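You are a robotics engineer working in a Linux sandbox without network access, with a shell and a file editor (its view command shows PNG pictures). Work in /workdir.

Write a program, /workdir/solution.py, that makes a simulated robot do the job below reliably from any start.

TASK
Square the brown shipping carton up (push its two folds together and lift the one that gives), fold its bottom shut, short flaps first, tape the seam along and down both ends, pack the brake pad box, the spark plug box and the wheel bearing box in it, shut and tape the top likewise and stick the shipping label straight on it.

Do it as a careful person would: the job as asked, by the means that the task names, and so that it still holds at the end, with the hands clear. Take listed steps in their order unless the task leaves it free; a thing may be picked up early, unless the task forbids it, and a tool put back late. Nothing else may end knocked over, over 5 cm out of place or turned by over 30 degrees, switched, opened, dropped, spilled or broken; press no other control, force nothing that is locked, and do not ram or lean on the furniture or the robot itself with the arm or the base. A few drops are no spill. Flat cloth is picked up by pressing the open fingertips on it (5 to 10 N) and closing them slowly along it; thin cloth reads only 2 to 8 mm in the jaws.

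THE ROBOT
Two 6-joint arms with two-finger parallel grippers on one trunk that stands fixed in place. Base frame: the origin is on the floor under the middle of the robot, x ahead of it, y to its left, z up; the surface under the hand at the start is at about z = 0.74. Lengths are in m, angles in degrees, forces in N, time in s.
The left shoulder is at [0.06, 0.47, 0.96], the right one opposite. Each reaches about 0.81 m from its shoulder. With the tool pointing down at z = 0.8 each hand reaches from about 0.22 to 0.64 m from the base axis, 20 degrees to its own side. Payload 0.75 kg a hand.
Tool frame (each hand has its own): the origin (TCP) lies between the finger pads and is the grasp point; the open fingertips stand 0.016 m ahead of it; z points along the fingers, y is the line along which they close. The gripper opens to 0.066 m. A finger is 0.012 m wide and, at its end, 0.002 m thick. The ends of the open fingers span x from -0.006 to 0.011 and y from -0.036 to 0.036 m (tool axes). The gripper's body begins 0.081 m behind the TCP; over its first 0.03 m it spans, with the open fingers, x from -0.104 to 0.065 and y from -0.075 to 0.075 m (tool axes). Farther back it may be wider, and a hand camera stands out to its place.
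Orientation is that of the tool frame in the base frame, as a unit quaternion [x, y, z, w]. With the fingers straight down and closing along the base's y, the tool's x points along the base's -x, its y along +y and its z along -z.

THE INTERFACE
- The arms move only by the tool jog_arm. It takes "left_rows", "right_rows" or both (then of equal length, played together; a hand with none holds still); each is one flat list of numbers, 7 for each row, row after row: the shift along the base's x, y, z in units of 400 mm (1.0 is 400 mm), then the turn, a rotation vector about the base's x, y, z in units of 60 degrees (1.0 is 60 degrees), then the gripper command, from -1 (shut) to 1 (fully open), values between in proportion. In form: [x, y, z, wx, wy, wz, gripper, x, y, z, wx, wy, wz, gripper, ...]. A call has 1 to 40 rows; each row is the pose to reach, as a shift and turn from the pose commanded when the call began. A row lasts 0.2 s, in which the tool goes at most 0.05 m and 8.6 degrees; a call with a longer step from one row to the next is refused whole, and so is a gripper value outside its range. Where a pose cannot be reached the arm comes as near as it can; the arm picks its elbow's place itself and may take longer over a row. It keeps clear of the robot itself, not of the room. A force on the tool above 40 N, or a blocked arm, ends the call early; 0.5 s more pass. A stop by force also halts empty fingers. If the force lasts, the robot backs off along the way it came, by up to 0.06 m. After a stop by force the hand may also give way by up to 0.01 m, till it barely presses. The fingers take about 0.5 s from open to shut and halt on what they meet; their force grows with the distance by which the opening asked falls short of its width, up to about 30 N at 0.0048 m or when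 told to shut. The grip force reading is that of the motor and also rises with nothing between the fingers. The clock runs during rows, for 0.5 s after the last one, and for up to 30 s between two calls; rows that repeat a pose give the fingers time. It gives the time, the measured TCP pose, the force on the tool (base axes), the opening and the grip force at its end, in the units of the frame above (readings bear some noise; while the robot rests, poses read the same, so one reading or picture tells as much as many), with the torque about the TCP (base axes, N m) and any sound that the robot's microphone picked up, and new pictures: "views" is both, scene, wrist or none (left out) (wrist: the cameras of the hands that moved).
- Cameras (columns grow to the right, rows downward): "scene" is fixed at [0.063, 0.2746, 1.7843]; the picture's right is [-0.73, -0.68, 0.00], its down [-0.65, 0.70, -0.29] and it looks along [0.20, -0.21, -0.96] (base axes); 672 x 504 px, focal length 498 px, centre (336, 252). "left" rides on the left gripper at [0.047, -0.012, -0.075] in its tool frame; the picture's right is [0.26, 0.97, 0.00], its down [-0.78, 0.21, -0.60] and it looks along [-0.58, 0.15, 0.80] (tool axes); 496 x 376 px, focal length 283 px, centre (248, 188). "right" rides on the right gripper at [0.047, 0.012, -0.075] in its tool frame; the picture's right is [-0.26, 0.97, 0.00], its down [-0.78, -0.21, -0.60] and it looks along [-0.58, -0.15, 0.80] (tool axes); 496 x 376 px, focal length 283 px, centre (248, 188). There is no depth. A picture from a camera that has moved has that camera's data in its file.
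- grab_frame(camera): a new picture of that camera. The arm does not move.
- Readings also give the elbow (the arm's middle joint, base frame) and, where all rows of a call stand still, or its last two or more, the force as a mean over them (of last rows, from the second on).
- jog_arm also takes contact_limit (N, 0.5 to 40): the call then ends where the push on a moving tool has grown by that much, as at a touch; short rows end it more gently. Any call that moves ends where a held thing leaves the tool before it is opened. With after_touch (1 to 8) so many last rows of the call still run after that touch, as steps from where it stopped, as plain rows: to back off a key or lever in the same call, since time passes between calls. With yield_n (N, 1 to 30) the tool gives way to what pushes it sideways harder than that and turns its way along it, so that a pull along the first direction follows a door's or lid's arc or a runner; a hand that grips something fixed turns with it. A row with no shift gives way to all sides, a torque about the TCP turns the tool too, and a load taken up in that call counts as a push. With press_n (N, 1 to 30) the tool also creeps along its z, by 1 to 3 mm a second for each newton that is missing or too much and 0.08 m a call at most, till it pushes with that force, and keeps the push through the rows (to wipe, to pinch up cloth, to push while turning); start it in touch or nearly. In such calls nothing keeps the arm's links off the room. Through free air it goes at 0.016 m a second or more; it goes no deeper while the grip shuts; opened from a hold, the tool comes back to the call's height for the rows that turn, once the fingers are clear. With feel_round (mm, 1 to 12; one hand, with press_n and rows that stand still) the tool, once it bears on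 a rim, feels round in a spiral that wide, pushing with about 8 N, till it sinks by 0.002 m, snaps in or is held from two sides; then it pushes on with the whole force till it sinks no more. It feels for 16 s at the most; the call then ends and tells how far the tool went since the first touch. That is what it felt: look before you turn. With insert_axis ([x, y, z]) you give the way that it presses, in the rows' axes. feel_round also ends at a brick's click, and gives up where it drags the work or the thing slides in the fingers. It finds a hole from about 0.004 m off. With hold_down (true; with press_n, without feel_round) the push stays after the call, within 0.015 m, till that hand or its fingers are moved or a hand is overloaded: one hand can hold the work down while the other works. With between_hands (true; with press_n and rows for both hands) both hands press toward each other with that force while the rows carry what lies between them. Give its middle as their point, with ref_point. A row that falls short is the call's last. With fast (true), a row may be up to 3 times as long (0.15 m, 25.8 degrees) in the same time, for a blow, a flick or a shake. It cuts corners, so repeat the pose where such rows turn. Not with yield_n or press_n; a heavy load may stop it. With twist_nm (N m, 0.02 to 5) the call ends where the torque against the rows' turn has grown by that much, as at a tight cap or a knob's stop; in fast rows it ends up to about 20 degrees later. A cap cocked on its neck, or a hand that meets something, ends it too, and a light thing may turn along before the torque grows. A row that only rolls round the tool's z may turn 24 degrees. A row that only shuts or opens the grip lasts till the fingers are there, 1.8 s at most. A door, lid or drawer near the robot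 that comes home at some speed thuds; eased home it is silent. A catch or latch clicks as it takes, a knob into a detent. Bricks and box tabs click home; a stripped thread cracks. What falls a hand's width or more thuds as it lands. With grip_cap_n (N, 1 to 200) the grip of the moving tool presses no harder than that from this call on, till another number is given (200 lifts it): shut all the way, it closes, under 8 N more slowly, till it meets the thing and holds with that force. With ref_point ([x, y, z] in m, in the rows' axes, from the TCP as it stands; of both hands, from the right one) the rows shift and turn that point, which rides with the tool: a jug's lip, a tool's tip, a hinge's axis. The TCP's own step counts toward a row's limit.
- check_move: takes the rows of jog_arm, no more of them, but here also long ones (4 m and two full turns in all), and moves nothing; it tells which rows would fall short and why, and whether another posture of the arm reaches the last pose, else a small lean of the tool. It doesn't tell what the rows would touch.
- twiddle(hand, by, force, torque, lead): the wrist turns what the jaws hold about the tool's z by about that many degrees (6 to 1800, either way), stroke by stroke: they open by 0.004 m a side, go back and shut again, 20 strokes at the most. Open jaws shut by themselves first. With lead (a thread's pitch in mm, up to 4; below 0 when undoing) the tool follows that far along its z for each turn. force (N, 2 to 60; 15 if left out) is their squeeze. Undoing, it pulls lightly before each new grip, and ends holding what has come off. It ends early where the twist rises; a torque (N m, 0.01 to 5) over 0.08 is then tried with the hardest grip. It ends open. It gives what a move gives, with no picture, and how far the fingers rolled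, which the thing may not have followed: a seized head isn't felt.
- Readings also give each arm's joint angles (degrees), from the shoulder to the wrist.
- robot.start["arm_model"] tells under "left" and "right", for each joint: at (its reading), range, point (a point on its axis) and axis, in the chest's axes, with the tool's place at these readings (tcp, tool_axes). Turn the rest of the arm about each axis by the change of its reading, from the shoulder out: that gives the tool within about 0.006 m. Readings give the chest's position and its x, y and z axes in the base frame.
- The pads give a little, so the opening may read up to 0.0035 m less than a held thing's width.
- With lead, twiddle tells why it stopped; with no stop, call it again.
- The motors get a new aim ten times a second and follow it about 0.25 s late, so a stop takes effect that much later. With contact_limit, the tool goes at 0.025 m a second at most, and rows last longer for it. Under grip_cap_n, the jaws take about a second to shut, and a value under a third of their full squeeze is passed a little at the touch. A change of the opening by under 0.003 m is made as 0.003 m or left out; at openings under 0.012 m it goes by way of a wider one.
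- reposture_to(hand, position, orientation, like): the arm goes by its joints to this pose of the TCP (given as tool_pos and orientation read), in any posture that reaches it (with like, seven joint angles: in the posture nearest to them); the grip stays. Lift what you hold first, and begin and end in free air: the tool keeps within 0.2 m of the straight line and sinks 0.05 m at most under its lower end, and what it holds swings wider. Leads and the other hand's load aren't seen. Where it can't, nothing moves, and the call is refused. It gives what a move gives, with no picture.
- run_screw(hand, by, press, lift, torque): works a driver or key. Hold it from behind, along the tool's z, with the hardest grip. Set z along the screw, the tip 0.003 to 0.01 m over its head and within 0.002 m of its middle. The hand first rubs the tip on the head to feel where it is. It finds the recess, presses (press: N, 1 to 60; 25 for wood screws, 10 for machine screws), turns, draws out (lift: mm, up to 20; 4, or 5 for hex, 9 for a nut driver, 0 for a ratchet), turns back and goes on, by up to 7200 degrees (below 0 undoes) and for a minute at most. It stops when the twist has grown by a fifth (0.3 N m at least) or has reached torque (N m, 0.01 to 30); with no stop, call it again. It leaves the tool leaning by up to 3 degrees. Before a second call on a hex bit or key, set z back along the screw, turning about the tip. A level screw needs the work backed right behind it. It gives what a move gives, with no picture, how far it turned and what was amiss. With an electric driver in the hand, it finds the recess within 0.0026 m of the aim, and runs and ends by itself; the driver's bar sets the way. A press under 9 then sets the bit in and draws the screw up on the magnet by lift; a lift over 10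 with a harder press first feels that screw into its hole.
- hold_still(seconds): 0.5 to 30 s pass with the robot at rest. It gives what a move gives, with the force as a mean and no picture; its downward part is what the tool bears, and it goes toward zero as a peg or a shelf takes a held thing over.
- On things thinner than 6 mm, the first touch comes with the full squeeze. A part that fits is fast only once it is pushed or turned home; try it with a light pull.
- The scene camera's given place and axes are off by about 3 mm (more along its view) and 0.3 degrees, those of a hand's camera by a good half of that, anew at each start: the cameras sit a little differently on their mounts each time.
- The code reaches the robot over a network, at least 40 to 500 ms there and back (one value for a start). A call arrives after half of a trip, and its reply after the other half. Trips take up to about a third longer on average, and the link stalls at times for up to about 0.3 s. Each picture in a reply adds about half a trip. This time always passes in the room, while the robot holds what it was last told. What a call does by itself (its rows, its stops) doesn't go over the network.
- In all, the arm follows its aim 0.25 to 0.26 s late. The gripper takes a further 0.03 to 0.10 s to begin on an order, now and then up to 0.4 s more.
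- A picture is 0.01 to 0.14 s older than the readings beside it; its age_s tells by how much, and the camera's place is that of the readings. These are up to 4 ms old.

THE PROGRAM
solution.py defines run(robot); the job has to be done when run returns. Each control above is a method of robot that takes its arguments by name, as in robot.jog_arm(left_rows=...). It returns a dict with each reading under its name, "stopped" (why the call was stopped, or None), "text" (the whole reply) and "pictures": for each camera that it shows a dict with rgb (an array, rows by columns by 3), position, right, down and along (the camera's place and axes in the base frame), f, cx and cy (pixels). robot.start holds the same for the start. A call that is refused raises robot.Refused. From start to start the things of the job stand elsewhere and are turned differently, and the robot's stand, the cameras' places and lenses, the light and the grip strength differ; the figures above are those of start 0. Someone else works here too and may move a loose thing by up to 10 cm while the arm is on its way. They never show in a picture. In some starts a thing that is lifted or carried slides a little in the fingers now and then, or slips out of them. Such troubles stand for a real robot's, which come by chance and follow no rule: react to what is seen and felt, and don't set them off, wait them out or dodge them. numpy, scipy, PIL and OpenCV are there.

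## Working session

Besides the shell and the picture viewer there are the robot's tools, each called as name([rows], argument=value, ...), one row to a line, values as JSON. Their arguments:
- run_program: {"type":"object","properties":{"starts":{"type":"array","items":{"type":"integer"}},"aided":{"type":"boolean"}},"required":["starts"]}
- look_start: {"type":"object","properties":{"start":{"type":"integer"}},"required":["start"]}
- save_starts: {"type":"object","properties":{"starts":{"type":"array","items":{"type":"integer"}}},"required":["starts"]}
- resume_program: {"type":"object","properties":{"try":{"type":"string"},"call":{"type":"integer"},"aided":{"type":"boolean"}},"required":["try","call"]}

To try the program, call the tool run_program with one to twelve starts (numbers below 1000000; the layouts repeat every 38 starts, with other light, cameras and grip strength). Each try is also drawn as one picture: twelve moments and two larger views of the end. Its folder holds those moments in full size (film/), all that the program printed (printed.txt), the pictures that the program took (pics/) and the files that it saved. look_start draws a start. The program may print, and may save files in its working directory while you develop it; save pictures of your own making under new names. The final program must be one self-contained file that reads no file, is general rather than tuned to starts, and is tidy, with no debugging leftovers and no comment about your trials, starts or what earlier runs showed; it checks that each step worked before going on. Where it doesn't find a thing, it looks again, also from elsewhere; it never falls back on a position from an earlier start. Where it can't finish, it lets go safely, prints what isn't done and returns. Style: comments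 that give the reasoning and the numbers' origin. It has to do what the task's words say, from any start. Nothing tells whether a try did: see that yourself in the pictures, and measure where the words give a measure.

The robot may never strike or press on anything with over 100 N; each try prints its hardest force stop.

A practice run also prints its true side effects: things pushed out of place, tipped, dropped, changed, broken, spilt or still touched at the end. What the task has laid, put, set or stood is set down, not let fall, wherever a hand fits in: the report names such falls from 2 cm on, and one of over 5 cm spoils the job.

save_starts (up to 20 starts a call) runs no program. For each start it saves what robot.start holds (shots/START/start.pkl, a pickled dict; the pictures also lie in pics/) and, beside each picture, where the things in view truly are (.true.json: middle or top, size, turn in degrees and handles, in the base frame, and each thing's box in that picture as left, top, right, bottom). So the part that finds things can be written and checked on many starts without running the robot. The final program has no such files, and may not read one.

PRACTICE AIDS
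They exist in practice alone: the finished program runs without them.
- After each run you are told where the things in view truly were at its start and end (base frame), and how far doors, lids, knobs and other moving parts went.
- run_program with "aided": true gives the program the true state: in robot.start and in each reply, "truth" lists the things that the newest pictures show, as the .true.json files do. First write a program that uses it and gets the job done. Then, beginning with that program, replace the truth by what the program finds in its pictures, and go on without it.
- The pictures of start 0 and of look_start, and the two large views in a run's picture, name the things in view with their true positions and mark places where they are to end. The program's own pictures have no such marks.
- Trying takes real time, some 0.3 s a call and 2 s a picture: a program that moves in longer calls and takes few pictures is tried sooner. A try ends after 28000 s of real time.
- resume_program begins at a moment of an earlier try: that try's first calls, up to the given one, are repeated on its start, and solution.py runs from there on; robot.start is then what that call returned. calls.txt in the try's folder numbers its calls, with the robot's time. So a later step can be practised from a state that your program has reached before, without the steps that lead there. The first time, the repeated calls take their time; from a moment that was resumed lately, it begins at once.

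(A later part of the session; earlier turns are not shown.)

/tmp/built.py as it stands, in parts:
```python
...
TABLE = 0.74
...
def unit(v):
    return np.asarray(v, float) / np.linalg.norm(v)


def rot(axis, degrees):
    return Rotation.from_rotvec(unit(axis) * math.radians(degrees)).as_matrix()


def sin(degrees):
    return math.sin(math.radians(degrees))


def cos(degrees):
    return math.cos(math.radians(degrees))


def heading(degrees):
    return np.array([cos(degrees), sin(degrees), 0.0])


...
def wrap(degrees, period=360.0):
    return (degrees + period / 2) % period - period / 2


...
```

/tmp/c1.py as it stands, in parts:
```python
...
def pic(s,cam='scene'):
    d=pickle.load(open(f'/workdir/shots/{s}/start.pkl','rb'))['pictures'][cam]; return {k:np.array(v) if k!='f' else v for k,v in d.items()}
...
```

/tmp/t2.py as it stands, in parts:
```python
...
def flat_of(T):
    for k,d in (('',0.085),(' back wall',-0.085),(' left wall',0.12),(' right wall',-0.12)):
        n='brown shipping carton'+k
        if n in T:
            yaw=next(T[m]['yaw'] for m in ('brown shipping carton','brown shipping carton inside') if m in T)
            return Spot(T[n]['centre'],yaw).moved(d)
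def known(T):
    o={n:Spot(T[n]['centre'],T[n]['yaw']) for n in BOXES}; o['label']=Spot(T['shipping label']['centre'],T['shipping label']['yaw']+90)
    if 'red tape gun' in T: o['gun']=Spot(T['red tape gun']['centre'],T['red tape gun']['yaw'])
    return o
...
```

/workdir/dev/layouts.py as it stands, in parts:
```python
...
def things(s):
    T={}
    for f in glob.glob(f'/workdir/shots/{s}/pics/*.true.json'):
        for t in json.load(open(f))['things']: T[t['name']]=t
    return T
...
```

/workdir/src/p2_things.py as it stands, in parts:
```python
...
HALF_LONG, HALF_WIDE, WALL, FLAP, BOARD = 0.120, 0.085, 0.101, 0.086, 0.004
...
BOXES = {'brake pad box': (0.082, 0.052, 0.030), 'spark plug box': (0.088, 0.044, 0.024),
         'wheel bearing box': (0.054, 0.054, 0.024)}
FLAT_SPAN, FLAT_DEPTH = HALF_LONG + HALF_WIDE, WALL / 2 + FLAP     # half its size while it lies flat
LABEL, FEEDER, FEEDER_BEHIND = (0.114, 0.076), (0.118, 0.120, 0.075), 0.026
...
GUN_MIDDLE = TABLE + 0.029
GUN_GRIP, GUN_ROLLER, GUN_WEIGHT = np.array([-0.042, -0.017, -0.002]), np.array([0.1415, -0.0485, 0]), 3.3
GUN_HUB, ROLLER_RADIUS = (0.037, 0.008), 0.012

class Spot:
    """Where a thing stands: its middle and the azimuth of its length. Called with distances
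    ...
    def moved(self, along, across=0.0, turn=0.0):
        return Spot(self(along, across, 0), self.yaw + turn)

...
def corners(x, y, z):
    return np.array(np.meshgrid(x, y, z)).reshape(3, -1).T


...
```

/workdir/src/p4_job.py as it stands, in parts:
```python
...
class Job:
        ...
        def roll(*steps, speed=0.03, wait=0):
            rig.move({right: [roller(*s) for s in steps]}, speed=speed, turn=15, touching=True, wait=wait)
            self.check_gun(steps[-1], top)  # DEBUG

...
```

```bash
cd /workdir; cat > src/p3_eyes.py <<'E'


# ------------------------------------------------------------------ seeing

# Colours as the logarithms of red over green, blue over green and green, less those of the green
# table. That takes out the light and each camera's cast. Read off pictures of the things.
TONES = {'table': [(0, 0, 0), (0, 0, -0.8)], 'card': [(0.43, -0.08, -0.15), (0.42, -0.06, -0.8)], 'tape': [(0.63, -0.36, -0.3)],
         'red': [(1.15, 0.14, -0.8), (0.7, 0.2, -0.2)], 'yellow': [(0.36, -0.95, 0.3), (0.28, -0.5, 0.2)],
         'blue': [(-0.3, 0.8, -0.5), (0.0, 0.55, -0.1)], 'white': [(0.21, 0.24, 0.5)], 'dark': [(0.2, 0.28, -0.8)]}
BOX_COLOURS = {'brake pad box': 'red', 'spark plug box': 'yellow', 'wheel bearing box': 'blue'}


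class View:
    """A picture, sorted by colour, with its camera."""

    def __init__(self, picture):
        self.eye = np.array(picture['position'], float)
        self.axes = np.array([picture[k] for k in ('right', 'down', 'along')], float)
        self.focal, self.middle = picture['f'], np.array([picture['cx'], picture['cy']]) - 0.5
        logs = np.log(cv2.GaussianBlur(np.asarray(picture['rgb'], np.float32), (0, 0), 0.7) + 4)
        tone = np.dstack([logs[..., 0] - logs[..., 1], logs[..., 2] - logs[..., 1], logs[..., 1]])
        sample = tone[::4, ::4].reshape(-1, 3)
        sample = sample[sample[:, 2] > 3.6]
        green = sample[:, 0] + 0.5 * sample[:, 1] + 0.5 * np.abs(sample[:, 1] - sample[:, 0] + 0.16)
        table = np.median(sample[green < np.percentile(green, 12)], axis=0)
        for _ in range(2):
            table = np.median(sample[np.linalg.norm(sample[:, :2] - table[:2], axis=1) < 0.12], axis=0)
        self.tone = tone - table
        self.unlike = {name: np.min([np.linalg.norm((self.tone - t) * [1, 1, 0.25], axis=2) for t in tones], axis=0)
                       for name, tones in TONES.items()}

    def mask(self, *names):
        """For each pixel, from 0 to 1, how far it has one of these colours rather than another."""
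        own = np.min([self.unlike[n] for n in names], axis=0)
        other = np.min([d for n, d in self.unlike.items() if n not in names], axis=0)
        return np.clip(0.5 + (other - own) / 0.3, 0, 1).astype(np.float32)

    def pixels(self, points):
        seen = (points - self.eye) @ self.axes.T
        return self.middle + self.focal * seen[..., :2] / np.maximum(seen[..., 2:], 0.01)

    def sample(self, mask, points):
        return lookup(mask, self.pixels(points))

    def plan(self, mask, spot, along, across, height):
        """The mask as seen from straight above, on a grid of distances from a spot."""
        return self.sample(mask, spot(0, 0, height) + np.multiply.outer(along, spot.u)[:, None] + np.multiply.outer(across, spot.v))

    def search(self, parts, turns, near=None, within=0.15):
        """The spot at which a thing matches best, and how well, from 0 to 1. Each part is a mask,
        the height at which it lies, and a function that tells whether a place is on it or in the
        margin round it (1 and -1)."""
        step, origin = 0.005, Spot((0, 0), 0)
        xs, ys = np.arange(0.1, 0.85, step), np.arange(-0.7, 0.7, step)
        plans = [self.plan(mask, origin, xs, ys, height) for mask, height, _ in parts]
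        allowed = 1 if near is None else np.hypot(xs[:, None] - near.centre[0], ys - near.centre[1]) < within
        x, y = np.mgrid[-56:57, -56:57] * step
        best = -np.inf, None
        for yaw in turns:
            score = 0
            for plan, (_, _, shape) in zip(plans, parts):
                kernel = shape(x * cos(yaw) + y * sin(yaw), y * cos(yaw) - x * sin(yaw))
                kernel = (kernel > 0) / np.sum(kernel > 0) - (kernel < 0) / max(np.sum(kernel < 0), 1)
                score = score + cv2.filter2D(plan, -1, kernel, borderType=cv2.BORDER_CONSTANT) * allowed / len(parts)
            i, j = np.unravel_index(score.argmax(), score.shape)
            best = max(best, (score[i, j], Spot((xs[i], ys[j]), yaw)), key=lambda b: b[0])
        return best[::-1]

    def outline(self, bodies):
        """Points on the outline of convex bodies, each given by its corners: the two corners
        that a point lies between, how far along, and the outward normal in the picture."""
        cover, rows, first = np.zeros(self.tone.shape[:2], np.float32), [], 0
        for body in bodies:
            seen = self.pixels(body)
            hull = cv2.convexHull(seen.astype(np.float32), returnPoints=False)[:, 0]
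            cv2.fillConvexPoly(cover, np.int32(np.clip(seen[hull], -2000, 2000) * 16), 1, shift=4)
            for a, b in zip(hull, np.roll(hull, 1)):
                run = seen[b] - seen[a]
                count = min(int(np.linalg.norm(run) / 2.5), 40)
                for share in (np.arange(count) + 0.5) / max(count, 1):
                    normal = unit([run[1], -run[0]])
                    normal *= np.sign(normal @ (seen[a] - seen.mean(axis=0)))
                    rows.append((first + a, first + b, share, *normal, *(seen[a] + share * run + 2 * normal)))
            first += len(body)
        rows = np.array(rows).reshape(-1, 7)
        rows = rows[lookup(1 - cover, rows[:, 5:]) > 0.5]
        return rows[:, 0].astype(int), rows[:, 1].astype(int), rows[:, 2:3], rows[:, 3:5]

    def fit(self, mask, bodies, guess, spread, reach=0.02):
        """Shift the figures of bodies(*figures) till the outline lies on the mask's edges. Spread is
        how far each figure may be off; reach, in m, how far edges are sought at first. Gives the
        figures and the share of the outline that was found where it should be."""
        figures, guess, spread = np.array(guess, float), np.array(guess, float), np.array(spread, float)
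        scale = self.focal / np.linalg.norm(np.vstack(bodies(*figures)).mean(axis=0) - self.eye)
        for window in np.geomspace(max(reach * scale, 3), 2.5, 6):
            a, b, share, normals = self.outline(bodies(*figures))
            if len(a) < 10:
                return figures, 0.0

            def places(figures):
                points = np.vstack(bodies(*figures))
                return self.pixels(points[a] + share * (points[b] - points[a]))

            offsets, now = np.arange(-window - 2, window + 2.1, 0.25), places(figures)
            profile = lookup(mask, now[:, None] + offsets[:, None] * normals[:, None])
            step = ndimage.correlate1d(profile, np.r_[np.linspace(0, 1, 8), 0, np.linspace(-1, 0, 8)] / 4, axis=1)[:, 8:-8]
            found = offsets[8:-8][(step - 0.25 * np.abs(offsets[8:-8]) / window).argmax(axis=1)]
            good = step.max(axis=1) > 0.4
            edges = now + found[:, None] * normals

            def misses(figures):
                return np.r_[((places(figures) - edges) * normals).sum(axis=1)[good], (figures - guess) / spread]

            figures = optimize.least_squares(misses, figures, x_scale=spread, loss='cauchy', f_scale=window / 3, max_nfev=8).x
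        return figures, np.sum(np.abs(misses(figures)[:-len(figures)]) < 1.5) / len(a)


def lookup(image, pixels):
    return ndimage.map_coordinates(image, np.moveaxis(pixels[..., ::-1], -1, 0), order=1)


def oblong(length, width, margin, along=0.0, across=0.0):
    def shape(x, y):
        beyond = np.maximum(np.abs(x - along) - length / 2, np.abs(y - across) - width / 2)
        return 2 * (beyond < 0) - 1 * (beyond < margin)
    return shape


def ring(inner, outer):
    def shape(x, y):
        radius = np.hypot(x - GUN_HUB[0], y - GUN_HUB[1])
        return 1 * ((radius >= inner) & (radius < outer))
    return shape


def cuboid(spot, length, width, foot, top):
    return spot.centre + corners([-length / 2, length / 2], [-width / 2, width / 2], [foot, top]) @ rot(Z, spot.yaw).T


def flat_bodies(x, y, yaw):
    return [cuboid(Spot((x, y), yaw), 2 * FLAT_SPAN + 0.002, 2 * FLAT_DEPTH, TABLE + 0.004, TABLE + 0.010)]


def carton_bodies(spot, corner, hinge, short, long):
    """The four walls down to the table, and the upper flaps at their angles from upright."""
    side, end = spot.u, heading(spot.yaw + corner)
    bodies = []
    for out, half, run, length, angle, top in ((side, HALF_LONG, end, HALF_WIDE, short, hinge - BOARD),
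                                               (end, HALF_WIDE, side, HALF_LONG, long, hinge)):
        for sign in (-1, 1):
            crease = spot(0, 0, top) + sign * (half + BOARD) * out + np.outer([-1, 1], (length + 0.002) * run)
            bodies += [np.vstack([crease, crease + (TABLE - top) * Z]),
                       np.vstack([crease, crease + FLAP * (cos(angle) * Z - sin(angle) * sign * out)])]
    return bodies


def gun_bodies(x, y, yaw, rise=0.0):
    """The red parts of the gun: its handle and the hub of its roll."""
    spot = Spot((x, y), yaw)
    hub = np.array([spot(GUN_HUB[0] + HUB_RADIUS * cos(a), GUN_HUB[1] + HUB_RADIUS * sin(a), 0.796) for a in range(0, 360, 20)])
    return [cuboid(spot.moved(-0.089, -0.017), 0.128, 0.022, GUN_MIDDLE - 0.014, GUN_MIDDLE + 0.014) + rise * Z, hub + rise * Z]


def find_flat(view):
    card = view.mask('card')
    spot, match = view.search([(card, TABLE + 0.008, oblong(2 * FLAT_SPAN, 2 * FLAT_DEPTH, 0.025))], range(-180, 0, 6))
    (x, y, yaw), share = view.fit(card, flat_bodies, (*spot.centre[:2], spot.yaw), (0.03, 0.03, 10))
    return Spot((x, y), yaw), share


def find_gun(view, near=None):
    red = view.mask('red')
    spot, match = view.search([(red, GUN_MIDDLE + 0.01, oblong(0.128, 0.026, 0.015, -0.089, -0.017)), (red, 0.796, ring(0, 0.035)),
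                               (view.mask('tape'), 0.796, ring(0.041, 0.055))], range(-180, 180, 8), near)
    (x, y, yaw), share = view.fit(red, gun_bodies, (*spot.centre[:2], spot.yaw), (0.02, 0.02, 10), 0.012)
    return Spot((x, y), yaw), share * (match > 0.4)


def find_box(view, name, near=None):
    length, width, height = BOXES[name]
    own, printed = view.mask(BOX_COLOURS[name]), view.mask(BOX_COLOURS[name], 'white')
    spot, match = view.search([(own, TABLE + height, oblong(length, width, 0)), (printed, TABLE + height, oblong(length, width, 0.015)),
                               (view.mask('table'), TABLE + height, lambda x, y: 1 * (oblong(length, width, 0.02)(x, y) < 0))],
                              range(-90, 90, 10), near)
    (x, y, yaw), share = view.fit(printed, lambda x, y, yaw: [cuboid(Spot((x, y), yaw), length, width, TABLE, TABLE + height)],
                                  (*spot.centre[:2], spot.yaw), (0.02, 0.02, 15), 0.012)
    return Spot((x, y), yaw), share * (match > 0.4)


def find_label(view, near=None):
    """Its yaw points from the end that stands out over the feeder to the other."""
    top, white = TABLE + FEEDER[2], view.mask('white')
    spot, match = view.search([(white, top, oblong(*LABEL, 0.02)), (view.mask('dark', 'white'), top, oblong(*FEEDER[:2], 0.03, FEEDER_BEHIND))],
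                              range(-180, 180, 8), near)
    (x, y, yaw), share = view.fit(white, lambda x, y, yaw: [cuboid(Spot((x, y), yaw), *LABEL, top, top)],
                                  (*spot.centre[:2], spot.yaw), (0.02, 0.02, 10), 0.012)
    return Spot((x, y), yaw), share * (match > 0.4)


def find_table_edge(view):
    """The table's front edge runs along y."""
    xs = np.arange(0.1, 0.45, 0.002)
    green = view.plan(view.mask('table'), Spot((0, 0), 0), xs, np.arange(-0.55, 0.55, 0.005), TABLE).mean(axis=1)
    return xs[3 + (green[6:] - green[:-6]).argmax()]
E
sed -i 's/^GUN_HUB, ROLLER_RADIUS = (0.037, 0.008), 0.012/GUN_HUB, HUB_RADIUS, ROLLER_RADIUS = (0.037, 0.008), 0.037, 0.012/' src/p2_things.py
cat > /tmp/v1.py <<'E'
import sys,time; sys.path.insert(0,'/workdir/dev'); sys.path.insert(0,'/tmp')
from mock import *
from t2 import flat_of,known
from c1 import pic
def err(f,t,per):
    s,q=f
    if t is None: return '%5.0f,%4.0f,%4.0f ?%.2f'%(*(s.centre[:2]*1000),s.yaw,q)
    return '%5.0f,%4.0f,%4.0f  %.2f'%(*((s.centre-t.centre)[:2]*1000),wrap(s.yaw-t.yaw,per),q)
for s in range(38):
    t0=time.time(); v=View(pic(s)); T=things(s); K=known(T); t1=time.time()
    o=[err(find_flat(v),flat_of(T),360),err(find_gun(v),K.get('gun'),360),err(find_label(v),K['label'],360)]+[err(find_box(v,n),K[n],90 if 'wheel' in n else 180) for n in BOXES]
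    print('%2d'%s,'|'.join(o),'%.3f'%find_table_edge(v),'%.1f %.1f'%(t1-t0,time.time()-t1) if s<2 else '')
E
python /tmp/v1.py
```

```text
 0     2,  -4,  -0  0.59|  -90, 652, -79  0.00|    4,  -4,   0  0.76|    3,  -3,  -0  0.96|    6,  -3,  -1  0.64|    4,  -6,  -1  1.00 0.190 0.2 1.3
 1     3,   2,  -1  0.76|    3,   5,   2  0.00|    6,   2,  -0  0.96|    6,   3,  -0  1.00|    9,   3,  -0  0.71|    5,   2,   0  0.94 0.184 0.2 1.2
 2    -0,  -1,   1  0.78|    0,  -0,   2  0.95|   -4,  -0,  -0  0.98|   -5,-817,  -5  0.36|    1,   1,   4  0.77|    1,  -3,  -1  0.85 0.244 
 3     7,  -2,   1  0.72|  454,-351,  -4 ?0.92|    7,  -2,   0  0.76|    7,  -1,  -0  1.00|    9,  -4,   0  0.90|   11,  -3,   0  1.00 0.206 
 4     2,  -5,   0  0.79| -157,   5, -45  0.00|  170, 352, -69  0.09|  -83,-813, -31  0.34|    4,  -8,   0  0.60|    3,  -7,  -1  1.00 0.200 
 5    -0,  -5,  -0  0.75|   -0,  -6,   0  0.00|   86,-180,-170  0.54|    2,  -2,  -1  1.00|    1,  -2,  -3  0.82|   -0,  -6,   1  0.88 0.202 
 6     7,   4,   0  0.82|    4,   4,   1  0.96|    7,   7,  -0  0.94|    9,   8,  -1  0.95|    9,   9,   4  0.89|    6,   3,   1  0.61 0.202 
 7    -6,  -3,   1  0.68|   -4,   2,   2  0.00|  269,-500,  78  0.18|   -6,  -2,   1  0.81|   -7,  -1,   2  0.59|   -3,  -1,  -0  1.00 0.244 
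 8    -6,  -5,   0  0.76|   -8,  -3,   1  0.64|   -6,  -6,  -0  0.97|   -4,  -6,  -1  0.96|   -7,  -9,  -0  0.86|  -20,  -5,  32  0.41 0.244 
 9    -4,  -1,  -0  0.78|  503,-257,   7 ?0.65|   -3,   1,  -0  0.75|  124,-681, -65  0.48|   -4,   2,  -1  0.58|   -3,  -3,   0  0.72 0.196 
10     1,   0,  -0  0.76|  385,-381,  12 ?0.34|    2,   2,  -1  0.76|    3,   3,   1  0.98|    6,   3,   2  0.75|    6,  -1,  -2  0.63 0.208 
11     1,   9,   1  0.76|  521,-343,  26 ?0.96|    0,  10,   1  0.96|   -1,  10,   1  1.00|   -1,   9,   3  0.77|   -1,   7,   0  0.43 0.198 
12     6,  -4,   1  0.82|    5,  -2,   1  0.97|    4,  -4,  -0  0.96|  -42,-734, -15  0.37|    3,  -6,  -0  0.91|    6,  -5,   2  1.00 0.252 
13     5,  -4,   0  0.75|  477,-322,  -4 ?0.38|   93,-202, 167  0.51|    6,  -1,   0  0.97|    8,  -2,   0  0.79|    7,  -4,  -1  1.00 0.204 
14    11,  -3,   0  0.80| -158, 633, -46  0.00|   10,  -1,   0  0.85|   12,  -3,   1  1.00|    8,  -2,  -0  0.88|   14,  -6,  -1  1.00 0.210 
15     7,   3,  -1  0.78|  392,-328,  11 ?0.54|    8,   5,   0  0.49|   11,   6,  -0  0.96|   10,   4,   0  0.92|  433, 130,  -4  0.00 0.204 
16     1,  -8,   1  0.82|  480,-391,   0 ?0.98|   -0,  -6,   0  0.78|   -1,  -5,  -1  1.00|    1,  -4,   3  0.79|    1, -10,  -2  0.50 0.244 
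17    -5, -10,   0  0.72|   -5, -10,   1  0.39|   -1,  -9,  -0  0.74|   -0,  -7,  -0  0.97|   -4, -11,  -0  0.87|   -3, -11,  -1  1.00 0.194 
18    -3,  -7,   0  0.75|    0,  -4,   2  0.00|  375, 150, -90  0.46|   -2,  -7,   0  1.00|   -3,  -4,   3  0.73|    2,  -8,  -2  0.97 0.194 
19    -2,  -9,   1  0.67|   -4,  -7,   2  0.96|   -2,  -8,  -0  0.97|   -1,  -7,  -1  0.79|  373,  20,  -6  0.00|   -3,  -9,  -1  0.53 0.298 
20     4,  -5,  -0  0.54|  493,-405,-138 ?0.33|    5,  -6,  -0  0.97|  -16, -11, -87  0.38|    6,  -5,   2  0.93|    4,  -5,   0  1.00 0.204 
21    -4,  -1,  -0  0.79|   -4,   1,   2  0.58|   -3,  -2,  -1  0.84|   -2,   0,   0  0.96|   -1,  -1,   4  0.74|   -3,  -1,  -3  0.50 0.192 
22    -0,  -1,   0  0.86|   -2,   1,   1  0.95|    1,  -0,  -0  0.76|  -64,-651, -75  0.41|  -19,  22, -86  0.33|    1,  -3,  -0  0.59 0.246 
23    -1,  -3,  -0  0.69|   -2,  -1,   1  0.84|   -0,  -1,   0  0.97|   49,-866,  61  0.44|   -1,   1,  -0  0.63|   -1,  -3,  -2  1.00 0.198 
24    -7,   1,   0  0.80|   -4,   3,   1  0.00|  138, 260, -26  0.73| -108,-663,  41  0.38|  -10,   1,  -1  0.58|   -5,   1,  -2  1.00 0.190 
25     2,  -5,   0  0.68|  606,-364, -13 ?0.94|    1,  -4,  -1  0.83|    2,  -3,   1  0.98|   -0,  -1,  -1  0.76|    1,  -8,  -4  0.75 0.248 
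26     5,   1,   1  0.85|    3,   1,   1  0.98|    4,   3,   0  0.96|    4,   3,   1  0.94|    6,   2,   0  0.78|    3,  -1,   0  1.00 0.202 
27     0,  -2,   0  0.83|   -0,   3,   2  0.48|  103, 344, -28  0.12|    4,  -0,   1  1.00|    4,  -2,  -0  0.70|    2,  -2,  -2  1.00 0.200 
28     4,  -1,  -0  0.78|    7,  -1,   1  0.95|    6,   1,   0  0.74|    8,   2,  -0  0.98|    5,  -2,   0  0.82|  464, 170,   8  0.00 0.204 
29    -4,   4,  -0  0.72|   -3,   7,   1  0.70|   -2,   6,  -0  0.70|  128,-633, -45  0.43|   -1,   8,   0  0.54|   -1,   4,  -0  0.97 0.246 
30     2,  -5,   0  0.62|   11, -16,  23  0.25|    3,  -3,   0  0.96|    5,  -2,   0  0.87|  342,-200,  47  0.00|    3,  -8,   1  0.97 0.250 
31     7,   1,   0  0.73|    8,   2,   1  0.95|   11,   1,   0  0.63|    8,   2,   0  1.00|    9,   4,   2  0.95|  398, 170,  -9  0.00 0.256 
32    -2,  -6,  -0  0.73|  408,-358,   1 ?0.00|   -1,  -5,   0  0.97|    5,-667, -64  0.42|   -0,  -2,  -0  0.62|   -1,  -6,  -1  1.00 0.198 
33     8,  -4,   1  0.77|    8,  -3,   2  0.96|    4,  -2,   0  0.96|    6,  -4,   1  0.95|    8,  -6,  -1  0.89|   10,  -5,   1  1.00 0.254 
34     1,  -5,   1  0.70|    0,  -4,   2  0.96|    1,  -3,  -0  0.84|   -0,  -3,  -0  0.98|  255,-120, -62  0.00|   -0,  -6,   1  0.76 0.248 
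35    -3,  -3,  -1  0.60|  483,-380,  22 ?0.70|    0,  -2,   0  0.97|    1,  -1,   0  1.00|   -2,   2,  -0  0.89|   -7,  10, -14  0.47 0.246 
36    -2,   9,   1  0.75|   -3,   9,   2  0.56|   -1,  10,   0  0.96|   -1,  11,   0  1.00|   -2,  11,  -3  0.85|   -2,   6,  -1  1.00 0.196 
37    -6,  -1,   1  0.80|   -6,   1,   1  0.96|   -8,   0,   0  0.96|   -6,   1,   0  1.00|  -33, -14, -84  0.43|   -3,   1,   1  1.00 0.242 
```

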